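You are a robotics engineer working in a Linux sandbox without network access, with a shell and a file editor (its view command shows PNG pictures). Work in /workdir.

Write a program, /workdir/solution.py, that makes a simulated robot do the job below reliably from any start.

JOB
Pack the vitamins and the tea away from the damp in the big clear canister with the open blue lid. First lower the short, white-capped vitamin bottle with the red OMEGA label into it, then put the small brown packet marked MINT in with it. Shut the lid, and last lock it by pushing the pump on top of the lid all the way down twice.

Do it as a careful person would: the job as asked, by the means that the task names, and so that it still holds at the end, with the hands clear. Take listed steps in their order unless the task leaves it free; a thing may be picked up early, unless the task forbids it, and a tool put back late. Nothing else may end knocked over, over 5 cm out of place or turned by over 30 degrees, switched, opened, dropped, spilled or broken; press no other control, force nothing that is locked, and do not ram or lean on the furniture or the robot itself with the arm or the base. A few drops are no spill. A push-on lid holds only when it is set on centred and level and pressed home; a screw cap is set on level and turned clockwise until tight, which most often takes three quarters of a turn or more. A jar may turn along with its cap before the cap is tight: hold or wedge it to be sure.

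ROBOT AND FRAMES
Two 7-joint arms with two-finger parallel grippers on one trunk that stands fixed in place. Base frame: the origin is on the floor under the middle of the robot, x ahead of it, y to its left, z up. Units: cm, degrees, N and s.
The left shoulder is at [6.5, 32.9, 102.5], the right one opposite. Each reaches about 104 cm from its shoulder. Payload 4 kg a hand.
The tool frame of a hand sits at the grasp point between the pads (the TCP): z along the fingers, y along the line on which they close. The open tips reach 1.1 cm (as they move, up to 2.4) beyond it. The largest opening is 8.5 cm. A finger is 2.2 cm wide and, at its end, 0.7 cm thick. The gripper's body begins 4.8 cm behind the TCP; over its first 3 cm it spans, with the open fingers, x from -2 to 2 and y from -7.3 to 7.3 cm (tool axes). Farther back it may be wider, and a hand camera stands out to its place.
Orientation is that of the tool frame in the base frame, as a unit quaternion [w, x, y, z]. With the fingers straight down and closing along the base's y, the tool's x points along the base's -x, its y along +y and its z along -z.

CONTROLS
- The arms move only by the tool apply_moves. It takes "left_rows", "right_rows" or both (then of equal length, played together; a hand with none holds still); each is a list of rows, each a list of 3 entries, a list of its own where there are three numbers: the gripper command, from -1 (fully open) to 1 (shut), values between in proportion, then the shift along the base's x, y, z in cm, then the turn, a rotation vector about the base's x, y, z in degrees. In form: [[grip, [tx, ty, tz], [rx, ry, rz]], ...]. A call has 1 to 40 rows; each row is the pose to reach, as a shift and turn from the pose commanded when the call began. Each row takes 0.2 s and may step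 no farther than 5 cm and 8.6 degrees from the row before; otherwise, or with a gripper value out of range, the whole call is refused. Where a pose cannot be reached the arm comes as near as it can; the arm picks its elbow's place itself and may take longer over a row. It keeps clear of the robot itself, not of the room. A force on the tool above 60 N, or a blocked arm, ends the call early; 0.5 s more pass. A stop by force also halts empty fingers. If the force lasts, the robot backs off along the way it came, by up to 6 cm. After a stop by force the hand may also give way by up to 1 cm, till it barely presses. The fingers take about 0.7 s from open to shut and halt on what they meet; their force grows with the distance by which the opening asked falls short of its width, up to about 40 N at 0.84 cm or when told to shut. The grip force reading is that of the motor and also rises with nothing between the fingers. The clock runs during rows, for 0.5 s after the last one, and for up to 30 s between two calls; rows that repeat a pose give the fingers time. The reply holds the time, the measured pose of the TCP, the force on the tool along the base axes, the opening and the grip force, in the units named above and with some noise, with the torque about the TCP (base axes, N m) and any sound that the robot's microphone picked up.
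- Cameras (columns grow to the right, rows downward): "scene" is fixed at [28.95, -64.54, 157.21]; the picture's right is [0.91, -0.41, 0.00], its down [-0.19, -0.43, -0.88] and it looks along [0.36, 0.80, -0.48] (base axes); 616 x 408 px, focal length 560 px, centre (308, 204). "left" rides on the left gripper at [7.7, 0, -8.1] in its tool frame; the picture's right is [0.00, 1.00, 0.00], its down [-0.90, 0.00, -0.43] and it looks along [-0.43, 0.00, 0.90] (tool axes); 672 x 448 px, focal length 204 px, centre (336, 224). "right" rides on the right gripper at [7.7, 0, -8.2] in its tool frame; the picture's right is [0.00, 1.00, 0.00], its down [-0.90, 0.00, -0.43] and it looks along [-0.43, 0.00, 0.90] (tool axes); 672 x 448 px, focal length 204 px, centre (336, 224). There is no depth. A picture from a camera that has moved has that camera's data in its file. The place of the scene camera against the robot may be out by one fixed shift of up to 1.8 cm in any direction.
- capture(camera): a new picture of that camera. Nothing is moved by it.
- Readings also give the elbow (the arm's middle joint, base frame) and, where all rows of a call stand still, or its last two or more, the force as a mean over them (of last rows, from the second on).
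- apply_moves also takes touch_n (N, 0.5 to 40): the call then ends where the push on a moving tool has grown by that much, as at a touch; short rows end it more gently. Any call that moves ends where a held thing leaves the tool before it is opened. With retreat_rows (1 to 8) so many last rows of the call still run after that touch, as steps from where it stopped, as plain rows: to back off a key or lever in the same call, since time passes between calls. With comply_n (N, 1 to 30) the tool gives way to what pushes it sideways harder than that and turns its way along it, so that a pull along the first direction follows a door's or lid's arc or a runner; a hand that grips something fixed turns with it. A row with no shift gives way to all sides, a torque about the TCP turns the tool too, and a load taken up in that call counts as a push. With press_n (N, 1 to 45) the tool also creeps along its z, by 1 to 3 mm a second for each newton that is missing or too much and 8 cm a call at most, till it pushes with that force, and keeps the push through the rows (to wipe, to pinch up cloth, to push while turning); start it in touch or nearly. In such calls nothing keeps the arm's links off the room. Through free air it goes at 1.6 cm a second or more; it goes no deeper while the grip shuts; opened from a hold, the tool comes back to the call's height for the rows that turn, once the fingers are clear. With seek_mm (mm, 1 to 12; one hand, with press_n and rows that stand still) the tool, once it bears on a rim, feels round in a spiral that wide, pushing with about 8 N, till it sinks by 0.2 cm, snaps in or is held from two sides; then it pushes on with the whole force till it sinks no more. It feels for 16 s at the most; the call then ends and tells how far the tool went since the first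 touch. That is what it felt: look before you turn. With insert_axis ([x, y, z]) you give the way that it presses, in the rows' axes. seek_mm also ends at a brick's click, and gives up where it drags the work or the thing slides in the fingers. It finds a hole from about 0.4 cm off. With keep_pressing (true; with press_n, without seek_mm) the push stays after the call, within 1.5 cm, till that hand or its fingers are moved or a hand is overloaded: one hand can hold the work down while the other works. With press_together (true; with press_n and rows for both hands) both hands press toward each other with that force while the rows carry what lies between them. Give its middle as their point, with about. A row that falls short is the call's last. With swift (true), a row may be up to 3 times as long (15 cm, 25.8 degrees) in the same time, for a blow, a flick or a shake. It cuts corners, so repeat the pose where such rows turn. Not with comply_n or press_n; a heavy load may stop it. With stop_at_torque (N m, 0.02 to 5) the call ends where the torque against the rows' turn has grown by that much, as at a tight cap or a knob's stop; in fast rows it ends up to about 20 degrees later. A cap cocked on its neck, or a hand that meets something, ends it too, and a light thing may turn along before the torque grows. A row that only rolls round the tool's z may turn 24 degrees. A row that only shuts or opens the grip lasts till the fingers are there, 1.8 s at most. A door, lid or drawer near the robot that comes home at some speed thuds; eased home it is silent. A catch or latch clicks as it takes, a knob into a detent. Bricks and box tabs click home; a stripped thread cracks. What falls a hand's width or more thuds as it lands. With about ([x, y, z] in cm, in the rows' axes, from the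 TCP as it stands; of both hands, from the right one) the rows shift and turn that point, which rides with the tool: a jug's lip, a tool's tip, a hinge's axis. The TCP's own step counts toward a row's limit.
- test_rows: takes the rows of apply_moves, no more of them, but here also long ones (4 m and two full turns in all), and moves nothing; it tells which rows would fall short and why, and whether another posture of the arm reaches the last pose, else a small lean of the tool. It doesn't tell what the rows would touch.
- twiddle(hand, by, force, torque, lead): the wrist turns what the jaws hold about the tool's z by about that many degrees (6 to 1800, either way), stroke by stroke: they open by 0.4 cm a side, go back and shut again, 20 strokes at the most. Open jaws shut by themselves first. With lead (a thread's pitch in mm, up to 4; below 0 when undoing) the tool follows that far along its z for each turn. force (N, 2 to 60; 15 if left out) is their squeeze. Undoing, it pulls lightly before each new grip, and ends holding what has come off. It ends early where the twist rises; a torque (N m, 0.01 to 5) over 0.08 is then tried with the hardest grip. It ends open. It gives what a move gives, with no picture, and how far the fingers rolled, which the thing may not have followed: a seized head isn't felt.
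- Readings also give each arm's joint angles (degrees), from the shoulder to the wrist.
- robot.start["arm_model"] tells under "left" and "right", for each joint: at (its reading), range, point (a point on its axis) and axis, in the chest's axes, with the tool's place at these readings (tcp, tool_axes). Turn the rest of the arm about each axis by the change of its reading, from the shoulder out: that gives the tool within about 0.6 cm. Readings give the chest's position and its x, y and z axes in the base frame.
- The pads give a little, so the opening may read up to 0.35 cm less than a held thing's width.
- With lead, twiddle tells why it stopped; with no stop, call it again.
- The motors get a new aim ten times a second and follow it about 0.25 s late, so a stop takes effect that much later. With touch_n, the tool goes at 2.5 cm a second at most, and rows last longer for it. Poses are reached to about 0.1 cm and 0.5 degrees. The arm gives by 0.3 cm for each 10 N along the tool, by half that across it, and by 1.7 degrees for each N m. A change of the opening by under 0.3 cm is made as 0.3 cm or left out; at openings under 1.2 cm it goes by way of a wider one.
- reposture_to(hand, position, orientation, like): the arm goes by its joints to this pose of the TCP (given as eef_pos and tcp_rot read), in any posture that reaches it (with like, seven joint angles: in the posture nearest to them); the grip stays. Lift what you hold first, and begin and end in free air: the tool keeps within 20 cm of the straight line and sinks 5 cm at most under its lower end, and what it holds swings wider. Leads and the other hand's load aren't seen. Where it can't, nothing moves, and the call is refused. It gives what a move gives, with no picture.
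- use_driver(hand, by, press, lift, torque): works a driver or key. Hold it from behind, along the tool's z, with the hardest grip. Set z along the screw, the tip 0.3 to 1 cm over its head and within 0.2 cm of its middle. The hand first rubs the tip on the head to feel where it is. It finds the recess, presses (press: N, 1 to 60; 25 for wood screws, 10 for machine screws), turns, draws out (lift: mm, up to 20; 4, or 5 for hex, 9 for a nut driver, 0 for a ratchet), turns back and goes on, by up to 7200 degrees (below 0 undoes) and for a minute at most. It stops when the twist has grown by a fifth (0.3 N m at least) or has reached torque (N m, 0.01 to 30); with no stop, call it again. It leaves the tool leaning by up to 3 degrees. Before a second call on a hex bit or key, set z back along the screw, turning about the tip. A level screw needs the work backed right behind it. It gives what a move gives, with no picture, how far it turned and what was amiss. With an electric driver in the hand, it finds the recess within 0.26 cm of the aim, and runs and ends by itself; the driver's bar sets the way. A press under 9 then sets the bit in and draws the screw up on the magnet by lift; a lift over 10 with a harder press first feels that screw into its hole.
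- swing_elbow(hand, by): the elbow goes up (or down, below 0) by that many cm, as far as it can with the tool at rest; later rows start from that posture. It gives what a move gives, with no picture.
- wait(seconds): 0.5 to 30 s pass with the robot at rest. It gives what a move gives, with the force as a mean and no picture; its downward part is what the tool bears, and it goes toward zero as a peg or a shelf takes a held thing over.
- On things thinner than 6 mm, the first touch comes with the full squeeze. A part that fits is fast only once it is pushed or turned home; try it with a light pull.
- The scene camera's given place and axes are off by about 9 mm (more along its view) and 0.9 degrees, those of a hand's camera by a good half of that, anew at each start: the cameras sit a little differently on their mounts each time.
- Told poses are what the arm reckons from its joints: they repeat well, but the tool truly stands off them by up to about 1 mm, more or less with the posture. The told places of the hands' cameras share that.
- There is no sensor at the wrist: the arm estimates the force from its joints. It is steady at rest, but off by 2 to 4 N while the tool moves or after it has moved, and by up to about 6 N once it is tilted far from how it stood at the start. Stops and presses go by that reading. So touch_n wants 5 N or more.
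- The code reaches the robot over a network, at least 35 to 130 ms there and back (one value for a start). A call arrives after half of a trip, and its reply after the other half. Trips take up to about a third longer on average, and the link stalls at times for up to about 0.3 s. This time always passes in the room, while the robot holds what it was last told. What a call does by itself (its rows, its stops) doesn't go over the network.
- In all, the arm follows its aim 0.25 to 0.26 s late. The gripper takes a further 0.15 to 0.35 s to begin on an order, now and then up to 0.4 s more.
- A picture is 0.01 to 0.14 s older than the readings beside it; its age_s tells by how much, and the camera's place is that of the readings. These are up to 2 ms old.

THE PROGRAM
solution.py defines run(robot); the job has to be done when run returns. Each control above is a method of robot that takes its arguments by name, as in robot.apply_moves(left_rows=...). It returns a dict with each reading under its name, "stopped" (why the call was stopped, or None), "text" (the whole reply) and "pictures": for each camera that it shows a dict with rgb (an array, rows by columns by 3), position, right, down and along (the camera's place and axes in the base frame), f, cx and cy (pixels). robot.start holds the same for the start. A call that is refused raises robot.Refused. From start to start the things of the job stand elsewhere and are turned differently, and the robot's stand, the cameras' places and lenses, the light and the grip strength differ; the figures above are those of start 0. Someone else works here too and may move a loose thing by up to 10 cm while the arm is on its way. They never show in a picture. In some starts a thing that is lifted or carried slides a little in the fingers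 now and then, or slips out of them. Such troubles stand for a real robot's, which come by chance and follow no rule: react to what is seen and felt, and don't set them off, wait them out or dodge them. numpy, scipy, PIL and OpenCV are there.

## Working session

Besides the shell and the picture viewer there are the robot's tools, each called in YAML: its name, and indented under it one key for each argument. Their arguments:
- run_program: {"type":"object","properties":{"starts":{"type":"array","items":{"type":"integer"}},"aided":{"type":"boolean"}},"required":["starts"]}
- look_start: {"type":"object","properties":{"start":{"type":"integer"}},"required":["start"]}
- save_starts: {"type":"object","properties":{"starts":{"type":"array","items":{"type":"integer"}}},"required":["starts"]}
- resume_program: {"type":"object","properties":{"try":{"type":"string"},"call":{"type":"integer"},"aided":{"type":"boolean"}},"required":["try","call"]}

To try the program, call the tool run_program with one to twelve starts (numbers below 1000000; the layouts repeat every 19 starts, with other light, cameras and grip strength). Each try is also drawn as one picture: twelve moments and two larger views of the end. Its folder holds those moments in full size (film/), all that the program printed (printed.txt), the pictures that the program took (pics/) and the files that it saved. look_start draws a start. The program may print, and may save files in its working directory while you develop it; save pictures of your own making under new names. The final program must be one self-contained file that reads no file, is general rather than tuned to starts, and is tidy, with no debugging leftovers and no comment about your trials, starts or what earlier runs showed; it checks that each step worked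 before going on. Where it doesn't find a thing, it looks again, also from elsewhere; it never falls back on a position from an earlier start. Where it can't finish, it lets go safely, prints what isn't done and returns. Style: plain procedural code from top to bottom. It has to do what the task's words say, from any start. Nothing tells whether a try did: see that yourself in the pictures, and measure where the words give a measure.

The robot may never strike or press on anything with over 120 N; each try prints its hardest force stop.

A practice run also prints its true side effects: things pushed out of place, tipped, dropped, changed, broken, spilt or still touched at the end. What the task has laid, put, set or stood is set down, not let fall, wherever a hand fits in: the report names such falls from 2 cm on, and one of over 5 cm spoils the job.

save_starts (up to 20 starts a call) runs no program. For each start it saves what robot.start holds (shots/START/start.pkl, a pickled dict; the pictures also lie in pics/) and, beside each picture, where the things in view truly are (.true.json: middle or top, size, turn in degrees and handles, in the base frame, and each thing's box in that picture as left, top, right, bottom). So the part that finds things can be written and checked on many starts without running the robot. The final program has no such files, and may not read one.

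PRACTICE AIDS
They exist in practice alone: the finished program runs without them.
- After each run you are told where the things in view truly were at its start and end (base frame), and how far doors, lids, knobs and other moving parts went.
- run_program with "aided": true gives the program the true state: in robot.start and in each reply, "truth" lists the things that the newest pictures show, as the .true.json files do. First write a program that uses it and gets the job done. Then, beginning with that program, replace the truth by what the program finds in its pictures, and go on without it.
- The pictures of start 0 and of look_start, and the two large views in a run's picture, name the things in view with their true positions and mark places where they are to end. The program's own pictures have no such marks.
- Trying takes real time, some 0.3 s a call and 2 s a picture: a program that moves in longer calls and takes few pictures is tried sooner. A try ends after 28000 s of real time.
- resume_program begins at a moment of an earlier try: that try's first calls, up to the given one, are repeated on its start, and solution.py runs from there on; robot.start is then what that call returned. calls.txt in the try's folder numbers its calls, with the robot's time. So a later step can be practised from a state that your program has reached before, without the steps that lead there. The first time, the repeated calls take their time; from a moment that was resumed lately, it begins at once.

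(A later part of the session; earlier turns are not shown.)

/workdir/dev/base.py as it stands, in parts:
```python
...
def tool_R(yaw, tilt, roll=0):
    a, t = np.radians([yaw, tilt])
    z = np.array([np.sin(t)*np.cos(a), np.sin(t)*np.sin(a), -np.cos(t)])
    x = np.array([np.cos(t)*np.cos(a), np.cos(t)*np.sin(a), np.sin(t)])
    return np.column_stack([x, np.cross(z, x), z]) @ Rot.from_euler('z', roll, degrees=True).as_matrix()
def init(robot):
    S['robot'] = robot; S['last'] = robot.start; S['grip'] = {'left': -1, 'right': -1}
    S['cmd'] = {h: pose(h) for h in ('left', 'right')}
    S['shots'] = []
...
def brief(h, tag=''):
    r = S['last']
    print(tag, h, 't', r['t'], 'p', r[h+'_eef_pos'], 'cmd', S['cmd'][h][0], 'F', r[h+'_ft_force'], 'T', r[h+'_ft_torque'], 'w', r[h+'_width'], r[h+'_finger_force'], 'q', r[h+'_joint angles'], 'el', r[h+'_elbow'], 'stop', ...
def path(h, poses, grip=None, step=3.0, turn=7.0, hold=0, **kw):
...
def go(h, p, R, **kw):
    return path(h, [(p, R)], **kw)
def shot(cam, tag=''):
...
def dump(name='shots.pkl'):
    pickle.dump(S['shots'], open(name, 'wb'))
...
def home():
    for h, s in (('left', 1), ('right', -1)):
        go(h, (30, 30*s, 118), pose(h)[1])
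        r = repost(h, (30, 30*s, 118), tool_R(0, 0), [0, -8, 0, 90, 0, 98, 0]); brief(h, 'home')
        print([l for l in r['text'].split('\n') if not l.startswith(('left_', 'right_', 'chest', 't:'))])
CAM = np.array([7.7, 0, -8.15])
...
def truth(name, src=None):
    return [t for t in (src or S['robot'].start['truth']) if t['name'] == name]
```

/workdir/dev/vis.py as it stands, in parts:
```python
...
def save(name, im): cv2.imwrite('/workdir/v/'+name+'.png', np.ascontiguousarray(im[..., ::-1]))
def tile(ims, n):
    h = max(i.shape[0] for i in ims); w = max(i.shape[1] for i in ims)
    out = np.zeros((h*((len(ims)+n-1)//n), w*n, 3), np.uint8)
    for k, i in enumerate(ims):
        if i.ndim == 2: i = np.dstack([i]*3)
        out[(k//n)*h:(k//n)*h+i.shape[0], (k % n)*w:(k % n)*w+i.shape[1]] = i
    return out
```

run_program:
  starts: [6]
  aided: true

```text
start 6: the program ran to its end; ended at 73 s after 41 calls; force stops 0; side effects: none; picture: runs/006_start6/film.png
truly, at the start (base frame, cm): vitamin bottle middle [71.5, 17.0, 96.2], turned -29.0 degrees; vacuum canister top [59.5, -8.0, 91.5], turned -90.0 degrees; mint packet middle [56.0, 6.0, 92.2], turned -90.0 degrees; vacuum canister lid middle [69.5, -8.0, 111.5], turned to 100.0 degrees (shut 0.0, open 100.0); vacuum canister pump middle [76.6, -8.0, 110.0], slid to -0.0 (shut 0.0, open 2.5); fridge magnet middle [49.1, 50.5, 105.0], turned -90.0 degrees; vitamin bottle middle [55.2, 30.5, 97.5], turned -40.0 degrees; fridge magnet middle [49.1, 53.0, 120.6], turned -90.0 degrees; fridge magnet middle [49.1, 56.1, 115.4], turned -90.0 degrees; throat spray bottle middle [56.5, 25.0, 98.2], turned -40.0 degrees; fridge magnet middle [49.1, 58.6, 105.0], turned -90.0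 degrees; fridge magnet middle [49.1, 59.9, 121.2], turned -90.0 degrees; vitamin bottle middle [59.0, 18.5, 97.7], turned -40.0 degrees; fridge magnet middle [49.1, 48.8, 89.0], turned -90.0 degrees; hob power key middle [60.1, -39.8, 91.6], slid to -0.0 (shut 0.0, open 0.2); fridge magnet middle [49.1, 63.3, 113.8], turned -90.0 degrees
truly, at the end (base frame, cm): vitamin bottle middle [71.5, 17.0, 96.2], turned -29.0 degrees; vacuum canister top [59.0, -8.5, 91.5], turned -88.0 degrees; mint packet middle [56.0, 6.0, 92.2], turned -90.0 degrees; vacuum canister lid middle [69.0, -8.2, 111.5], turned to 100.0 degrees (shut 0.0, open 100.0); vacuum canister pump middle [76.1, -8.0, 110.0], slid to -0.0 (shut 0.0, open 2.5); vacuum canister middle [59.8, -8.5, 96.9], turned -88.0 degrees; vitamin bottle middle [62.8, 13.5, 96.5], turned -40.0 degrees; bunch of bananas middle [83.5, -1.1, 96.6], turned -27.0 degrees; steel bowl middle [83.2, -0.9, 96.1], turned -91.0 degrees; vitamin bottle middle [59.0, 18.5, 97.7], turned -40.0 degrees; fridge magnet middle [49.1, 53.0, 120.6], turned -90.0 degrees; fridge magnet middle [49.1, 50.5, 105.0], turned -90.0 degrees; cork trivet middle [85.0, -3.5, 91.4], turned -90.0 degrees; fridge magnet middle [49.1, 56.1, 115.4], turned -90.0 degrees; vitamin bottle middle [55.2, 30.5, 97.5], turned -40.0 degrees; throat spray bottle middle [56.5, 25.0, 98.2], turned -40.0 degrees
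truly, parts that move: vacuum canister lid turns from 0 (shut) to 100 (open) degrees: 100 at the start, 100 to 100 on the way, 100 at the end; vacuum canister pump slides from 0 (shut) to 25 (open) mm: -0 at the start, -0 to -0 on the way, -0 at the end; hob power key slides from 0 (shut) to 2 (open) mm: -0 at the start, -0 to -0 on the way, -0 at the end; hob minus key slides from 0 (shut) to 2 (open) mm: -0 at the start, -0 to -0 on the way, -0 at the end; hob plus key slides from 0 (shut) to 2 (open) mm: -0 at the start, -0 to -0 on the way, -0 at the end
cmd [ 59.53  -2.13 103.5 ] F [0.6, -3.2, 0.6] T [0.76, 0.03, -0.1] w 0.0 33.3 q [16.4, 52.9, -51.5, 36.9, 39.2, 100.6, 45.2] el [38.1, -24.42, 128.31] stop None
 right t 57.9 p [55.44, -8.07, 103.49] cmd [ 55.5  -8.  103.5] F [1.2, -2.0, 0.1] T [0.62, 0.39, -0.08] w 0.0 33.7 q [4.3, 43.8, -53.8, 58.6, 34.2, 91.7, 42.1] el [34.68, -31.61, 133.2] stop None
SHORT right stopped in row 13 (right hand): the force on the tool changed by as much as was asked; the commanded pose now lies on the row's line, as far along as the tool got ["right joints allow a turn about the tool's z of: [240.0, -150.0]", "stopped in row 13 (right hand): the force on the tool changed by as much as was asked; the commanded pose now lies on the row's line, as far along as the tool got"]
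wall 180 right t 61.2 p [53.4, -8.06, 103.56] cmd [ 53.4   -8.06 103.56] F [0.0, -2.2, 1.8] T [0.46, -0.03, 0.02] w 0.0 33.9 q [2.6, 41.7, -55.8, 63.6, 33.8, 89.7, 39.4] el [33.6, -32.6, 134.21] stop stopped in row 13 (right hand): the force on the tool changed by as much as was asked; the commanded pose now lies on the row's line, as far along as the tool got
 right t 62.7 p [53.39, -8.04, 103.47] cmd [ 53.4   -8.06 103.56] F [1.1, -0.6, 1.3] T [0.32, 0.13, 0.07] w 0.0 34.1 q [2.6, 41.8, -55.8, 63.7, 33.8, 89.6, 39.4] el [33.6, -32.6, 134.21] stop None
 right t 66.2 p [59.47, -11.95, 103.4] cmd [ 59.5 -12.  103.5] F [0.5, -1.4, 0.6] T [0.51, 0.18, -0.07] w 0.0 33.9 q [1.9, 46.8, -52.7, 52.0, 35.5, 94.6, 49.4] el [36.29, -32.8, 131.71] stop None
SHORT right stopped in row 15 (right hand): the force on the tool changed by as much as was asked; the commanded pose now lies on the row's line, as far along as the tool got ["right joints allow a turn about the tool's z of: [250.0, -130.0]", "stopped in row 15 (right hand): the force on the tool changed by as much as was asked; the commanded pose now lies on the row's line, as far along as the tool got"]
wall 270 right t 69.7 p [59.44, -14.23, 103.42] cmd [ 59.44 -14.23 103.42] F [0.7, -0.1, 1.1] T [0.45, 0.23, -0.06] w 0.0 33.7 q [-1.7, 46.1, -54.5, 54.4, 35.9, 94.0, 50.3] el [35.91, -34.7, 132.0] stop stopped in row 15 (right hand): the force on the tool changed by as much as was asked; the commanded pose now lies on the row's line, as far along as the tool got
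 right t 71.3 p [59.52, -14.25, 103.41] cmd [ 59.44 -14.23 103.42] F [0.4, -0.9, 2.5] T [0.47, 0.15, -0.11] w 0.0 34.2 q [-1.6, 46.2, -54.5, 54.2, 36.0, 94.1, 50.4] el [36.01, -34.6, 132.01] stop None
```

```bash
cd /workdir; grep -v "^left_\|^right_\|^chest" runs/006_start6/printed.txt | cut -c1-700 | head -32; python3 - <<'E'
import sys; sys.path.insert(0,'/workdir/dev')
from vis import *
sh=pickle.load(open('/workdir/runs/006_start6/shots.pkl','rb'))
save('a',tile([s['rgb'] for s in sh],3))
E
```

```text
home left t 9.3 p [29.99, 29.97, 118.04] cmd [ 29.99  29.97 118.04] F [-0.5, -2.0, 0.1] T [0.33, -0.07, 0.0] w 8.52 0.1 q [4.9, -9.3, -1.6, 90.2, -0.2, 99.2, -6.6] el [-0.8, 34.13, 144.0] stop None
[]
home right t 18.7 p [29.97, -29.99, 117.99] cmd [ 29.97 -29.99 117.99] F [0.1, 0.4, 1.5] T [0.23, 0.14, 0.0] w 8.52 0.0 q [2.3, -9.2, -3.6, 90.2, -0.5, 99.2, -5.7] el [-0.8, -33.8, 144.0] stop None
[]
 right t 21.0 p [35.02, -8.03, 119.97] cmd [ 35.  -8. 120.] F [0.0, 0.1, 1.9] T [0.35, 0.25, -0.19] w 8.52 0.0 q [-5.1, -33.3, -42.4, 119.3, 6.2, 30.9, -32.7] el [-17.51, -31.61, 137.39] stop None
 right t 23.5 p [47.12, -20.36, 117.06] cmd [ 47.06 -20.27 117.03] F [-0.1, -0.2, 1.9] T [0.35, 0.21, 0.13] w 8.52 0.1 q [80.7, -32.9, 59.6, 116.1, -1.6, 32.5, 36.4] el [3.19, -55.2, 138.1] stop None
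[{'name': 'vacuum canister', 'top': [59.5, -8.0, 91.5], 'size': [10.0, 10.0], 'yaw': -90.0}, {'name': 'vacuum canister lid', 'centre': [69.5, -8.0, 111.5], 'handles': [[70.8, -8.0, 120.4]], 'moves': 'turns', 'axis': [0.0, 1.0, 0.0], 'pivot': [67.9, -8.0, 103.0], 'now': 100.0, 'shut_open': [0.0, 100.0]}, {'name': 'vacuum canister pump', 'centre': [76.6, -8.0, 110.0], 'moves': 'slides', 'axis': [-0.98, 0.0, 0.17], 'now': -0.0, 'shut_open': [0.0, 2.5]}, {'name': 'vacuum canister', 'centre': [60.3, -8.0, 96.9], 'size': [15.0, 16.5, 11.8], 'yaw': -90.0, 'tilt': 0, 'foot_top_z': [91.0, 102.8]}]
 right t 26.2 p [44.31, -3.8, 116.88] cmd [ 44.33  -3.83 116.82] F [1.5, -0.9, 2.2] T [0.42, 0.36, 0.06] w 8.52 0.0 q [27.4, -1.4, -28.3, 103.7, 42.7, 48.1, -65.5] el [5.1, -34.21, 144.51] stop None
[{'name': 'vacuum canister', 'top': [59.5, -8.0, 91.5], 'size': [10.0, 10.0], 'yaw': -90.0}, {'name': 'vacuum canister lid', 'centre': [69.5, -8.0, 111.5], 'handles': [[70.8, -8.0, 120.4]], 'moves': 'turns', 'axis': [0.0, 1.0, 0.0], 'pivot': [67.9, -8.0, 103.0], 'now': 100.0, 'shut_open': [0.0, 100.0]}, {'name': 'vacuum canister pump', 'centre': [76.6, -8.0, 110.0], 'moves': 'slides', 'axis': [-0.98, 0.0, 0.17], 'now': -0.0, 'shut_open': [0.0, 2.5]}, {'name': 'vacuum canister', 'centre': [60.3, -8.0, 96.9], 'size': [15.0, 16.5, 11.8], 'yaw': -90.0, 'tilt': 0, 'foot_top_z': [91.0, 102.8]}]
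 right t 28.1 p [47.69, 9.88, 116.88] cmd [ 47.66   9.92 116.79] F [0.5, -1.6, 1.4] T [0.54, 0.28, -0.27] w 8.52 0.0 q [57.0, 40.1, -26.3, 45.2, 61.3, 103.6, -93.6] el [21.2, -10.79, 134.79] stop None
[{'name': 'vacuum canister', 'top': [59.5, -8.0, 91.5], 'size': [10.0, 10.0], 'yaw': -90.0}, {'name': 'vacuum canister lid', 'centre': [69.5, -8.0, 111.5], 'handles': [[70.8, -8.0, 120.4]], 'moves': 'turns', 'axis': [0.0, 1.0, 0.0], 'pivot': [67.9, -8.0, 103.0], 'now': 100.0, 'shut_open': [0.0, 100.0]}, {'name': 'vacuum canister pump', 'centre': [76.6, -8.0, 110.0], 'moves': 'slides', 'axis': [-0.98, 0.0, 0.17], 'now': -0.0, 'shut_open': [0.0, 2.5]}, {'name': 'vacuum canister', 'centre': [60.3, -8.0, 96.9], 'size': [15.0, 16.5, 11.8], 'yaw': -90.0, 'tilt': 0, 'foot_top_z': [91.0, 102.8]}]
 right t 31.2 p [54.67, 0.17, 119.2] cmd [ 54.75   0.16 119.29] F [-1.2, -0.7, -0.9] T [0.72, -0.11, -0.07] w 8.52 0.1 q [6.7, 26.3, -51.0, 60.5, 27.9, 76.1, -17.2] el [24.09, -31.7, 140.4] stop None
[{'name': 'vacuum canister', 'top': [59.5, -8.0, 91.5], 'size': [10.0, 10.0], 'yaw': -90.0}, {'name': 'vacuum canister lid', 'centre': [69.5, -8.0, 111.5], 'handles': [[70.8, -8.0, 120.4]], 'moves': 'turns', 'axis': [0.0, 1.0, 0.0], 'pivot': [67.9, -8.0, 103.0], 'now': 100.0, 'shut_open': [0.0, 100.0]}, {'name': 'vacuum canister pump', 'centre': [76.6, -8.0, 110.0], 'moves': 'slides', 'axis': [-0.98, 0.0, 0.17], 'now': -0.0, 'shut_open': [0.0, 2.5]}, {'name': 'vacuum canister', 'centre': [60.3, -8.0, 96.9], 'size': [15.0, 16.5, 11.8], 'yaw': -90.0, 'tilt': 0, 'foot_top_z': [91.0, 102.8]}]
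 right t 33.6 p [52.91, -12.38, 115.67] cmd [ 52.92 -12.38 115.64] F [-1.1, -0.3, 1.1] T [0.44, 0.09, -0.11] w 8.52 0.0 q [-17.0, 19.8, -56.2, 74.7, 17.1, 72.8, -3.3] el [18.91, -37.8, 142.32] stop None
[{'name': 'vacuum canister', 'top': [59.5, -8.0, 91.5], 'size': [10.0, 10.0], 'yaw': -90.0}, {'name': 'vacuum canister lid', 'centre': [69.5, -8.0, 111.5], 'handles': [[70.8, -8.0, 120.4]], 'moves': 'turns', 'axis': [0.0, 1.0, 0.0], 'pivot': [67.9, -8.0, 103.0], 'now': 100.0, 'shut_open': [0.0, 100.0]}, {'name': 'vacuum canister pump', 'centre': [76.6, -8.0, 110.0], 'moves': 'slides', 'axis': [-0.98, 0.0, 0.17], 'now': -0.0, 'shut_open': [0.0, 2.5]}, {'name': 'vacuum canister', 'centre': [60.3, -8.0, 96.9], 'size': [15.0, 16.5, 11.8], 'yaw': -90.0, 'tilt': 0, 'foot_top_z': [91.0, 102.8]}]
 right t 36.1 p [61.78, -23.93, 114.98] cmd [ 61.78 -23.95 114.98] F [0.3, 1.0, 1.9] T [0.08, 0.01, 0.39] w 8.52 0.1 q [-45.8, 54.6, -81.6, 62.2, 5.4, 76.4, 67.1] el [28.9, -58.09, 127.4] stop None
[{'name': 'vacuum canister', 'top': [59.5, -8.0, 91.5], 'size': [10.0, 10.0], 'yaw': -90.0}, {'name': 'vacuum canister lid', 'centre': [69.5, -8.0, 111.5], 'handles': [[70.8, -8.0, 120.4]], 'moves': 'turns', 'axis': [0.0, 1.0, 0.0], 'pivot': [67.9, -8.0, 103.0], 'now': 100.0, 'shut_open': [0.0, 100.0]}, {'name': 'vacuum canister pump', 'centre': [76.6, -8.0, 110.0], 'moves': 'slides', 'axis': [-0.98, 0.0, 0.17], 'now': -0.0, 'shut_open': [0.0, 2.5]}, {'name': 'vacuum canister', 'centre': [60.3, -8.0, 96.9], 'size': [15.0, 16.5, 11.8], 'yaw': -90.0, 'tilt': 0, 'foot_top_z': [91.0, 102.8]}]
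 right t 37.7 p [68.28, -24.46, 108.27] cmd [ 68.25 -24.47 108.25] F [0.3, 0.9, 0.6] T [0.24, 0.08, 0.26] w 8.52 0.0 q [-35.0, 76.0, -83.0, 40.7, 2.8, 89.1, 82.9] el [38.72, -57.19, 113.29] stop None
[{'name': 'vacuum canister', 'top': [59.5, -8.0, 91.5], 'size': [10.0, 10.0], 'yaw': -90.0}, {'name': 'vacuum canister lid', 'centre': [69.5, -8.0, 111.5], 'handles': [[70.8, -8.0, 120.4]], 'moves': 'turns', 'axis': [0.0, 1.0, 0.0], 'pivot': [67.9, -8.0, 103.0], 'now': 100.0, 'shut_open': [0.0, 100.0]}, {'name': 'vacuum canister pump', 'centre': [76.6, -8.0, 110.0], 'moves': 'slides', 'axis': [-0.98, 0.0, 0.17], 'now': -0.0, 'shut_open': [0.0, 2.5]}, {'name': 'vacuum canister', 'centre': [60.3, -8.0, 96.9], 'size': [15.0, 16.5, 11.8], 'yaw': -90.0, 'tilt': 0, 'foot_top_z': [91.0, 102.8]}]
 right t 42.7 p [59.49, -15.29, 107.01] cmd [ 59.5 -15.3 107. ] F [-0.4, -0.8, 1.4] T [0.22, -0.11, 0.1] w 0.0 34.2 q [-2.3, 45.7, -58.0, 49.2, 37.7, 99.7, 51.2] el [35.7, -35.0, 132.3] stop None
SHORT right stopped in row 16 (right hand): the force on the tool changed by as much as was asked; the commanded pose now lies on the row's line, as far along as the tool got ["right joints allow a turn about the tool's z of: [250.0, -130.0]", "stopped in row 16 (right hand): the force on the tool changed by as much as was asked; the commanded pose now lies on the row's line, as far along as the tool got"]
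rim right t 46.5 p [59.53, -15.25, 104.37] cmd [ 59.53 -15.25 104.37] F [-1.1, -2.1, 3.5] T [0.42, -0.3, 0.07] w 0.0 31.9 q [-3.7, 46.2, -57.6, 54.1, 37.5, 95.3, 49.9] el [35.9, -35.8, 131.99] stop stopped in row 16 (right hand): the force on the tool changed by as much as was asked; the commanded pose now lies on the row's line, as far along as the tool got
t: 46.5
right joints allow a turn about the tool's z of: [250.0, -130.0]
stopped in row 16 (right hand): the force on the tool changed by as much as was asked; the commanded pose now lies on the row's line, as far along as the tool got
 right t 49.9 p [59.5, -4.03, 103.49] cmd [ 59.5  -4.  103.5] F [1.3, 0.4, 2.7] T [0.27, 0.27, -0.09] w 0.0 34.1 q [13.2, 51.6, -52.5, 40.8, 38.8, 99.1, 45.2] el [37.99, -26.31, 128.99] stop None
SHORT right stopped in row 12 (right hand): the force on the tool changed by as much as was asked; the commanded pose now lies on the row's line, as far along as the tool got ["right joints allow a turn about the tool's z of: [230.0, -130.0]", "stopped in row 12 (right hand): the force on the tool changed by as much as was asked; the commanded pose now lies on the row's line, as far along as the tool got"]
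wall 90 right t 53.0 p [59.53, -2.13, 103.5] cmd [ 59.53  -2.13 103.5 ] F [0.5, -3.2, 0.6] T [0.75, 0.04, -0.08] w 0.0 33.5 q [16.4, 52.9, -51.5, 36.9, 39.2, 100.6, 45.2] el [38.1, -24.42, 128.31] stop stopped in row 12 (right hand): the force on the tool changed by as much as was asked; the commanded pose now lies on the row's line, as far along as the tool got
 right t 54.5 p [59.54, -2.15, 103.51] cmd [ 59.53  -2.13 103.5 ] F [0.6, -3.2, 0.6] T [0.76, 0.03, -0.1] w 0.0 33.3 q [16.4, 52.9, -51.5, 36.9, 39.2, 100.6, 45.2] el [38.1, -24.42, 128.31] stop None
 right t 57.9 p [55.44, -8.07, 103.49] cmd [ 55.5  -8.  103.5] F [1.2, -2.0, 0.1] T [0.62, 0.39, -0.08] w 0.0 33.7 q [4.3, 43.8, -53.8, 58.6, 34.2, 91.7, 42.1] el [34.68, -31.61, 133.2] stop None
SHORT right stopped in row 13 (right hand): the force on the tool changed by as much as was asked; the commanded pose now lies on the row's line, as far along as the tool got ["right joints allow a turn about the tool's z of: [240.0, -150.0]", "stopped in row 13 (right hand): the force on the tool changed by as much as was asked; the commanded pose now lies on the row's line, as far along as the tool got"]
wall 180 right t 61.2 p [53.4, -8.06, 103.56] cmd [ 53.4   -8.06 103.56] F [0.0, -2.2, 1.8] T [0.46, -0.03, 0.02] w 0.0 33.9 q [2.6, 41.7, -55.8, 63.6, 33.8, 89.7, 39.4] el [33.6, -32.6, 134.21] stop stopped in row 13 (right hand): the force on the tool changed by as much as was asked; the commanded pose now lies on the row's line, as far along as the tool got
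```

View /workdir/v/a.png

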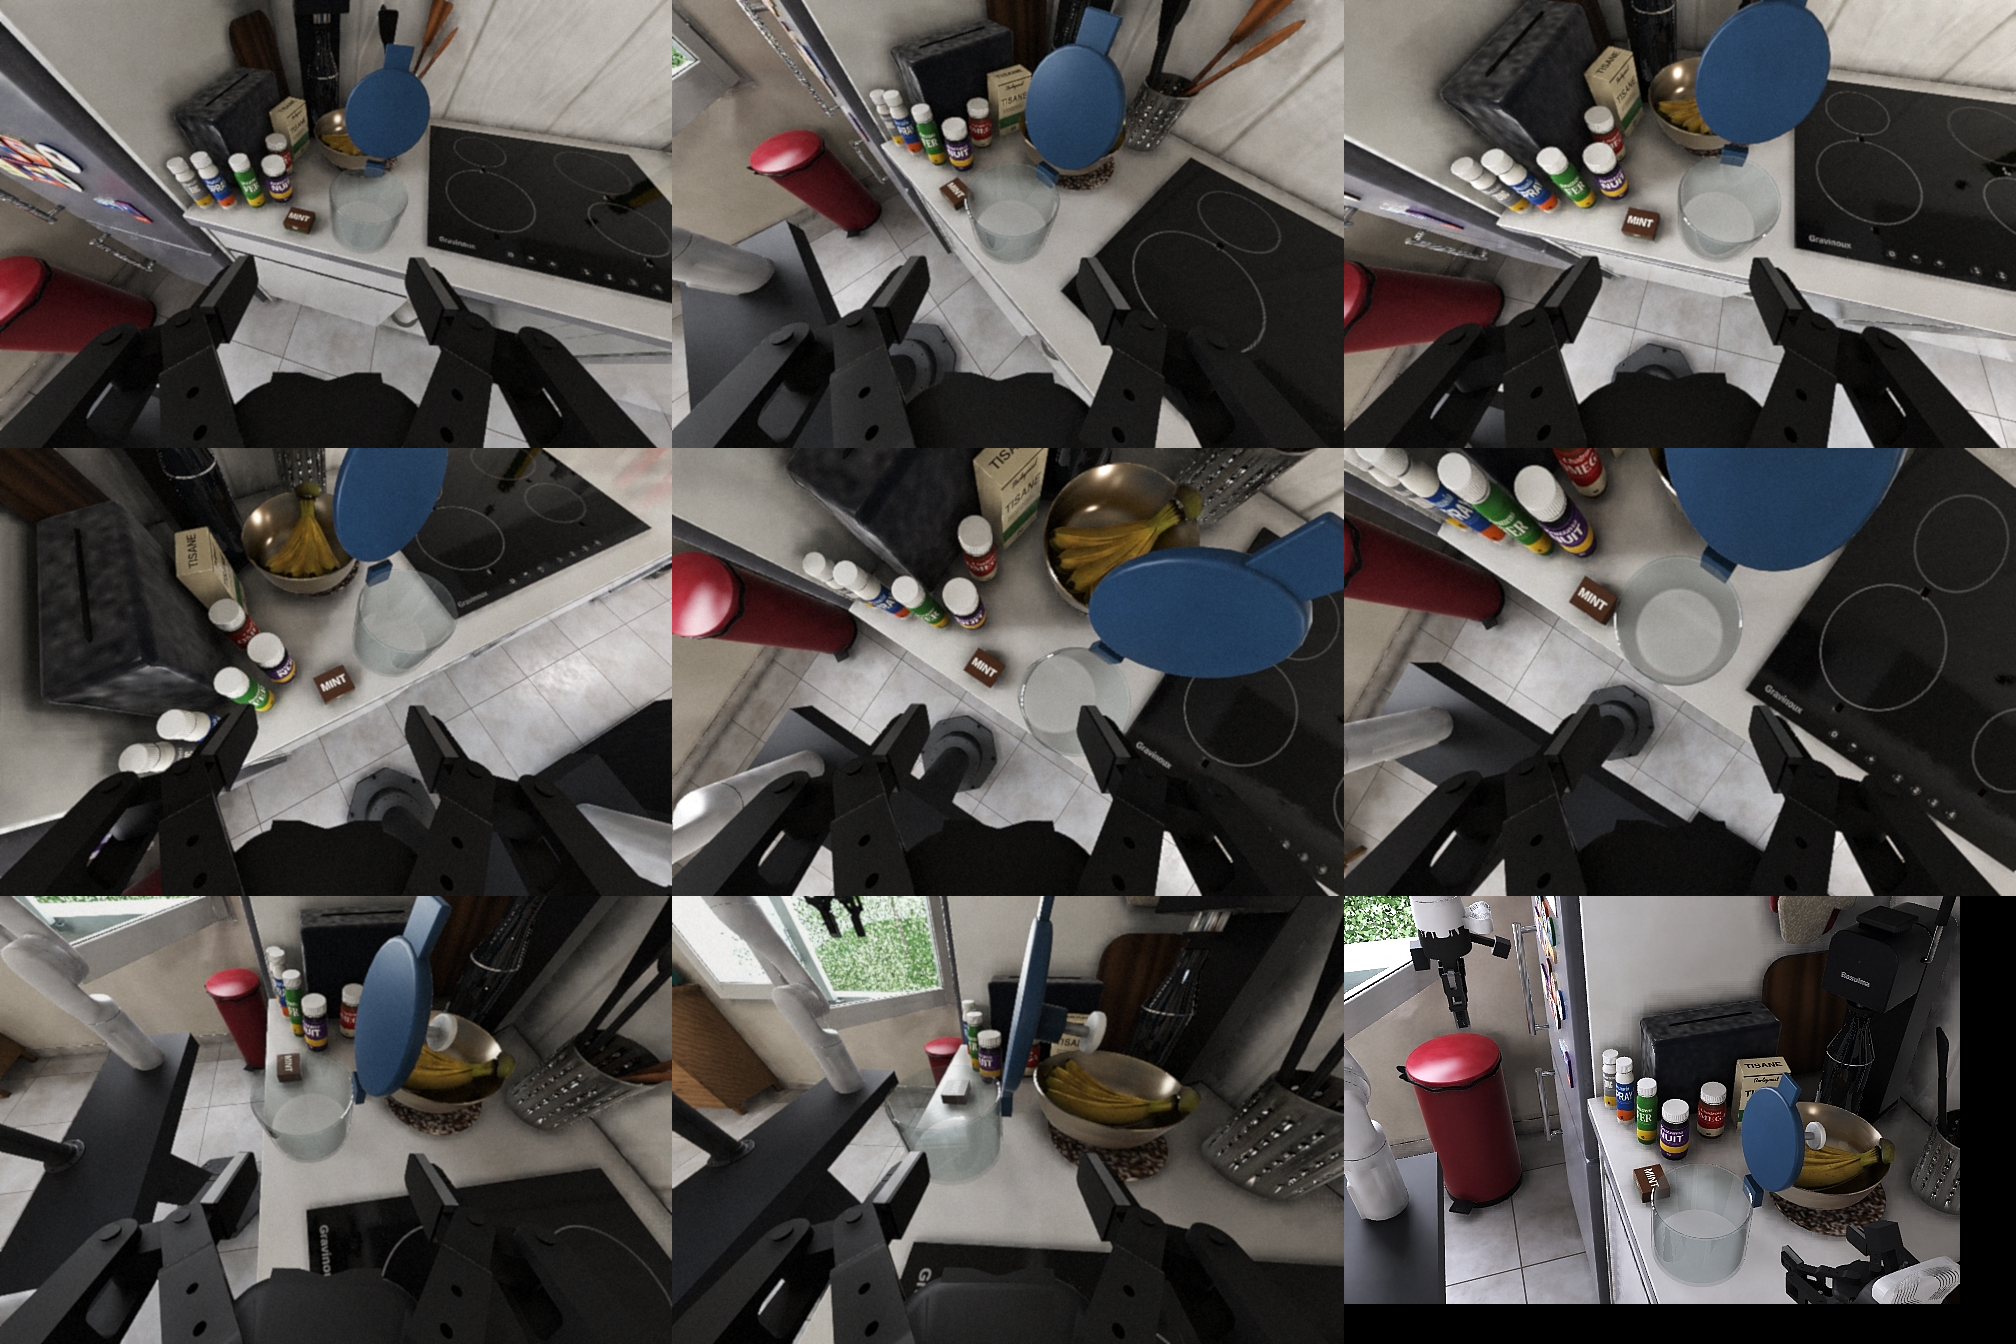

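```bash
cd /workdir; cat > /tmp/ba.py <<'E'
import sys,time; sys.path.insert(0,'/workdir/dev')
from vis import *
from scipy.spatial.transform import Rotation as Rot
from scipy.optimize import least_squares
np.set_printoptions(precision=3,suppress=True)
sh=[s for s in pickle.load(open('/workdir/runs/006_start6/shots.pkl','rb')) if s['cam']=='right']
sift=cv2.SIFT_create(contrastThreshold=0.015, enable_precise_upscale=True)
t=time.time()
mask=np.full((448,672),255,np.uint8)
cv2.fillPoly(mask,[np.array([(0,385),(150,300),(225,245),(265,245),(255,365),(410,365),(400,245),(440,245),(520,300),(672,385),(672,448),(0,448)])],0)
for s in sh:
    g=cv2.cvtColor(s['rgb'],cv2.COLOR_RGB2GRAY)
    k,d=sift.detectAndCompute(g,mask)
    s['kp']=np.array([x.pt for x in k])+0.5; s['ds']=np.sqrt(d/d.sum(1,keepdims=True)); s['sz']=np.array([x.size for x in k])
    s['R']=np.column_stack([s['right'],s['down'],s['along']])
    s['n']=np.column_stack([(s['kp']-[s['cx'],s['cy']])/s['f'],np.ones(len(k))])
    p,R=s['poses']['right']; print(len(k), R.T@(s['position']-p))
print(time.time()-t)
M=[]
for i in range(len(sh)):
    for j in range(i+1,len(sh)):
        a,b=sh[i],sh[j]
        sim=a['ds']@b['ds'].T
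        ra=a['n']@a['R'].T; rb=b['n']@b['R'].T
        ra/=np.linalg.norm(ra,axis=1)[:,None]; rb/=np.linalg.norm(rb,axis=1)[:,None]
        bl=b['position']-a['position']
        na=np.cross(bl,ra); na/=np.linalg.norm(na,axis=1)[:,None]
        D=np.sqrt(np.maximum(2-2*sim,0)); D[np.abs(na@rb.T)>0.06]=9
        o=np.argsort(D,1)[:,:2]; r=np.arange(len(D))
        ok=(D[r,o[:,0]]<0.75*D[r,o[:,1]])&(D[r,o[:,0]]<0.45)&(D.argmin(0)[o[:,0]]==r)
        print(i,j,ok.sum(),end=' | ')
        M+=[(i,j,*a['n'][u],*b['n'][o[u,0]]) for u in r[ok]]
M=np.array(M); I=M[:,0].astype(int); J=M[:,1].astype(int)
Rs=np.array([s['R'] for s in sh]); Ps=np.array([s['position'] for s in sh])
def res(x,sel):
    R=Rs@Rot.from_rotvec(x[3:6]/57.3).as_matrix(); P=Ps+Rs@x[:3]
    def und(n):
        if len(x)==6: return n
        n=n.copy(); n[:,:2]*=(1+x[6]*0.01+x[7]*0.01*(n[:,:2]**2).sum(1))[:,None]; return n
    ra=np.einsum('nij,nj->ni',R[I],und(M[:,2:5])); rb=np.einsum('nij,nj->ni',R[J],und(M[:,5:8])); b=P[J]-P[I]
    e=np.einsum('ni,ni->n',np.cross(ra,rb),b)
    ga=np.einsum('nji,nj->ni',R[I],np.cross(rb,b))[:,:2]; gb=np.einsum('nji,nj->ni',R[J],np.cross(b,ra))[:,:2]
    return (204*e/np.sqrt((ga**2).sum(1)+(gb**2).sum(1)))[sel]
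for name,sel in [('all',I>=0),('0-3',J<=3),('4-7',I>=4),('even',(I%2==0)&(J%2==0)),('odd',(I%2==1)&(J%2==1))]:
  for n in (6,8):
    x=np.zeros(n)
    for sc in (3,1,0.4):
        r=least_squares(lambda x:res(x,sel),x,loss='cauchy',f_scale=sc); x=r.x
    e=res(x,sel)
    print('\n',name,sel.sum(),x,np.median(abs(e)),np.median(abs(res(0*x,sel))),(abs(e)<1).mean(), np.sqrt(np.diag(np.linalg.inv(r.jac.T@r.jac)))*0.35,end='')
print(time.time()-t)
E
python3 /tmp/ba.py
```

```text
1423 [ 7.679 -0.104 -8.141]
1382 [ 7.68  -0.049 -8.034]
1482 [ 7.658 -0.091 -8.092]
1326 [ 7.56  -0.101 -8.117]
1317 [ 7.698 -0.044 -8.069]
1249 [ 7.715 -0.083 -8.058]
1502 [ 7.68   0.024 -8.055]
1764 [ 7.59   0.007 -8.054]
0.725059986114502
0 1 51 | 0 2 163 | 0 3 30 | 0 4 21 | 0 5 12 | 0 6 13 | 0 7 13 | 1 2 71 | 1 3 26 | 1 4 38 | 1 5 48 | 1 6 48 | 1 7 15 | 2 3 76 | 2 4 64 | 2 5 35 | 2 6 27 | 2 7 14 | 3 4 37 | 3 5 28 | 3 6 21 | 3 7 10 | 4 5 72 | 4 6 21 | 4 7 6 | 5 6 43 | 5 7 18 | 6 7 57 | 
 all 1078 [ 0.055  0.348 -0.15  -0.089  0.211 -0.661] 0.8537334794044986 1.195386196865526 0.5204081632653061 [0.03  0.036 0.05  0.041 0.034 0.045]
 all 1078 [ 0.017  0.344 -0.213  0.122  0.248 -0.528 -1.237  0.172] 0.8440699751281471 1.195386196865526 0.5343228200371057 [0.033 0.039 0.051 0.05  0.037 0.047 0.156 0.049]
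 0-3 417 [-0.148  0.239 -0.19  -0.271  0.39  -0.151] 0.5350925678813423 0.8614208000950792 0.6187050359712231 [0.095 0.116 0.188 0.076 0.094 0.158]
 0-3 417 [-0.179 -0.079  0.448 -0.261  0.446  0.075 -0.857  0.936] 0.5243756511588396 0.8614208000950792 0.6163069544364509 [0.075 0.115 0.218 0.115 0.074 0.178 0.511 0.212]
 4-7 217 [ 0.961 -0.172 -0.964  0.274  0.225 -0.938] 0.736392680423733 1.3077119619516615 0.5391705069124424 [0.257 0.109 0.304 0.096 0.065 0.096]
 4-7 217 [ 0.805  0.158 -2.     0.262  0.252 -0.982 -1.405 -1.619] 0.7622551101182191 1.3077119619516615 0.5483870967741935 [0.146 0.133 0.141 0.132 0.064 0.076 0.253 0.192]
 even 309 [ 0.094  0.581 -0.367 -0.033  0.019 -0.311] 0.5984564678636068 0.9930302673436411 0.6148867313915858 [0.053 0.068 0.169 0.074 0.049 0.093]
 even 309 [ 0.12   0.591 -0.362  0.035  0.009 -0.333 -0.49  -0.029] 0.5870282919288096 0.9930302673436411 0.6116504854368932 [0.058 0.067 0.205 0.082 0.049 0.106 0.255 0.114]
 odd 145 [ 0.016  0.242 -0.254 -0.328  0.2   -0.509] 1.9537774123738225 2.6506443609884465 0.3724137931034483 [0.056 0.057 0.078 0.118 0.058 0.091]
 odd 145 [ 0.068  0.409 -0.727  0.262  0.222 -0.505 -2.791 -0.231] 1.912252528629632 2.6506443609884465 0.38620689655172413 [0.071 0.064 0.101 0.191 0.073 0.112 0.397 0.111]2.463988780975342
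```

```bash
cd /workdir; cat > dev/e3.py <<'E'
def run(robot):
    init(robot)
    C = np.array(truth('vacuum canister')[0]['top']); C[2] = 0
    home()
    h = 'right'
    go(h, (35, -8, 120), tool_R(15, 60), hold=2); shot(h, 'survey')
    for eye, yaw, tilt in [((-18, -6, 127), 30, 50), ((-16, 6, 127), 10, 50), ((-13, 16, 127), -30, 45), ((-7, 12, 128), 10, 28), ((-6, 8, 126), 60, 25), ((-4, -3, 124), 90, 28), ((1, -14, 126), 80, 50), ((-10, -8, 124), 10, 25)]:
        R = tool_R(yaw, tilt)
        go(h, C + eye - R @ CAM, R, hold=2); brief(h); p = shot(h, str(eye))
    shot('scene')
    dump()
E
cat dev/base.py dev/e3.py > solution.py
```

```text
(no output)
```

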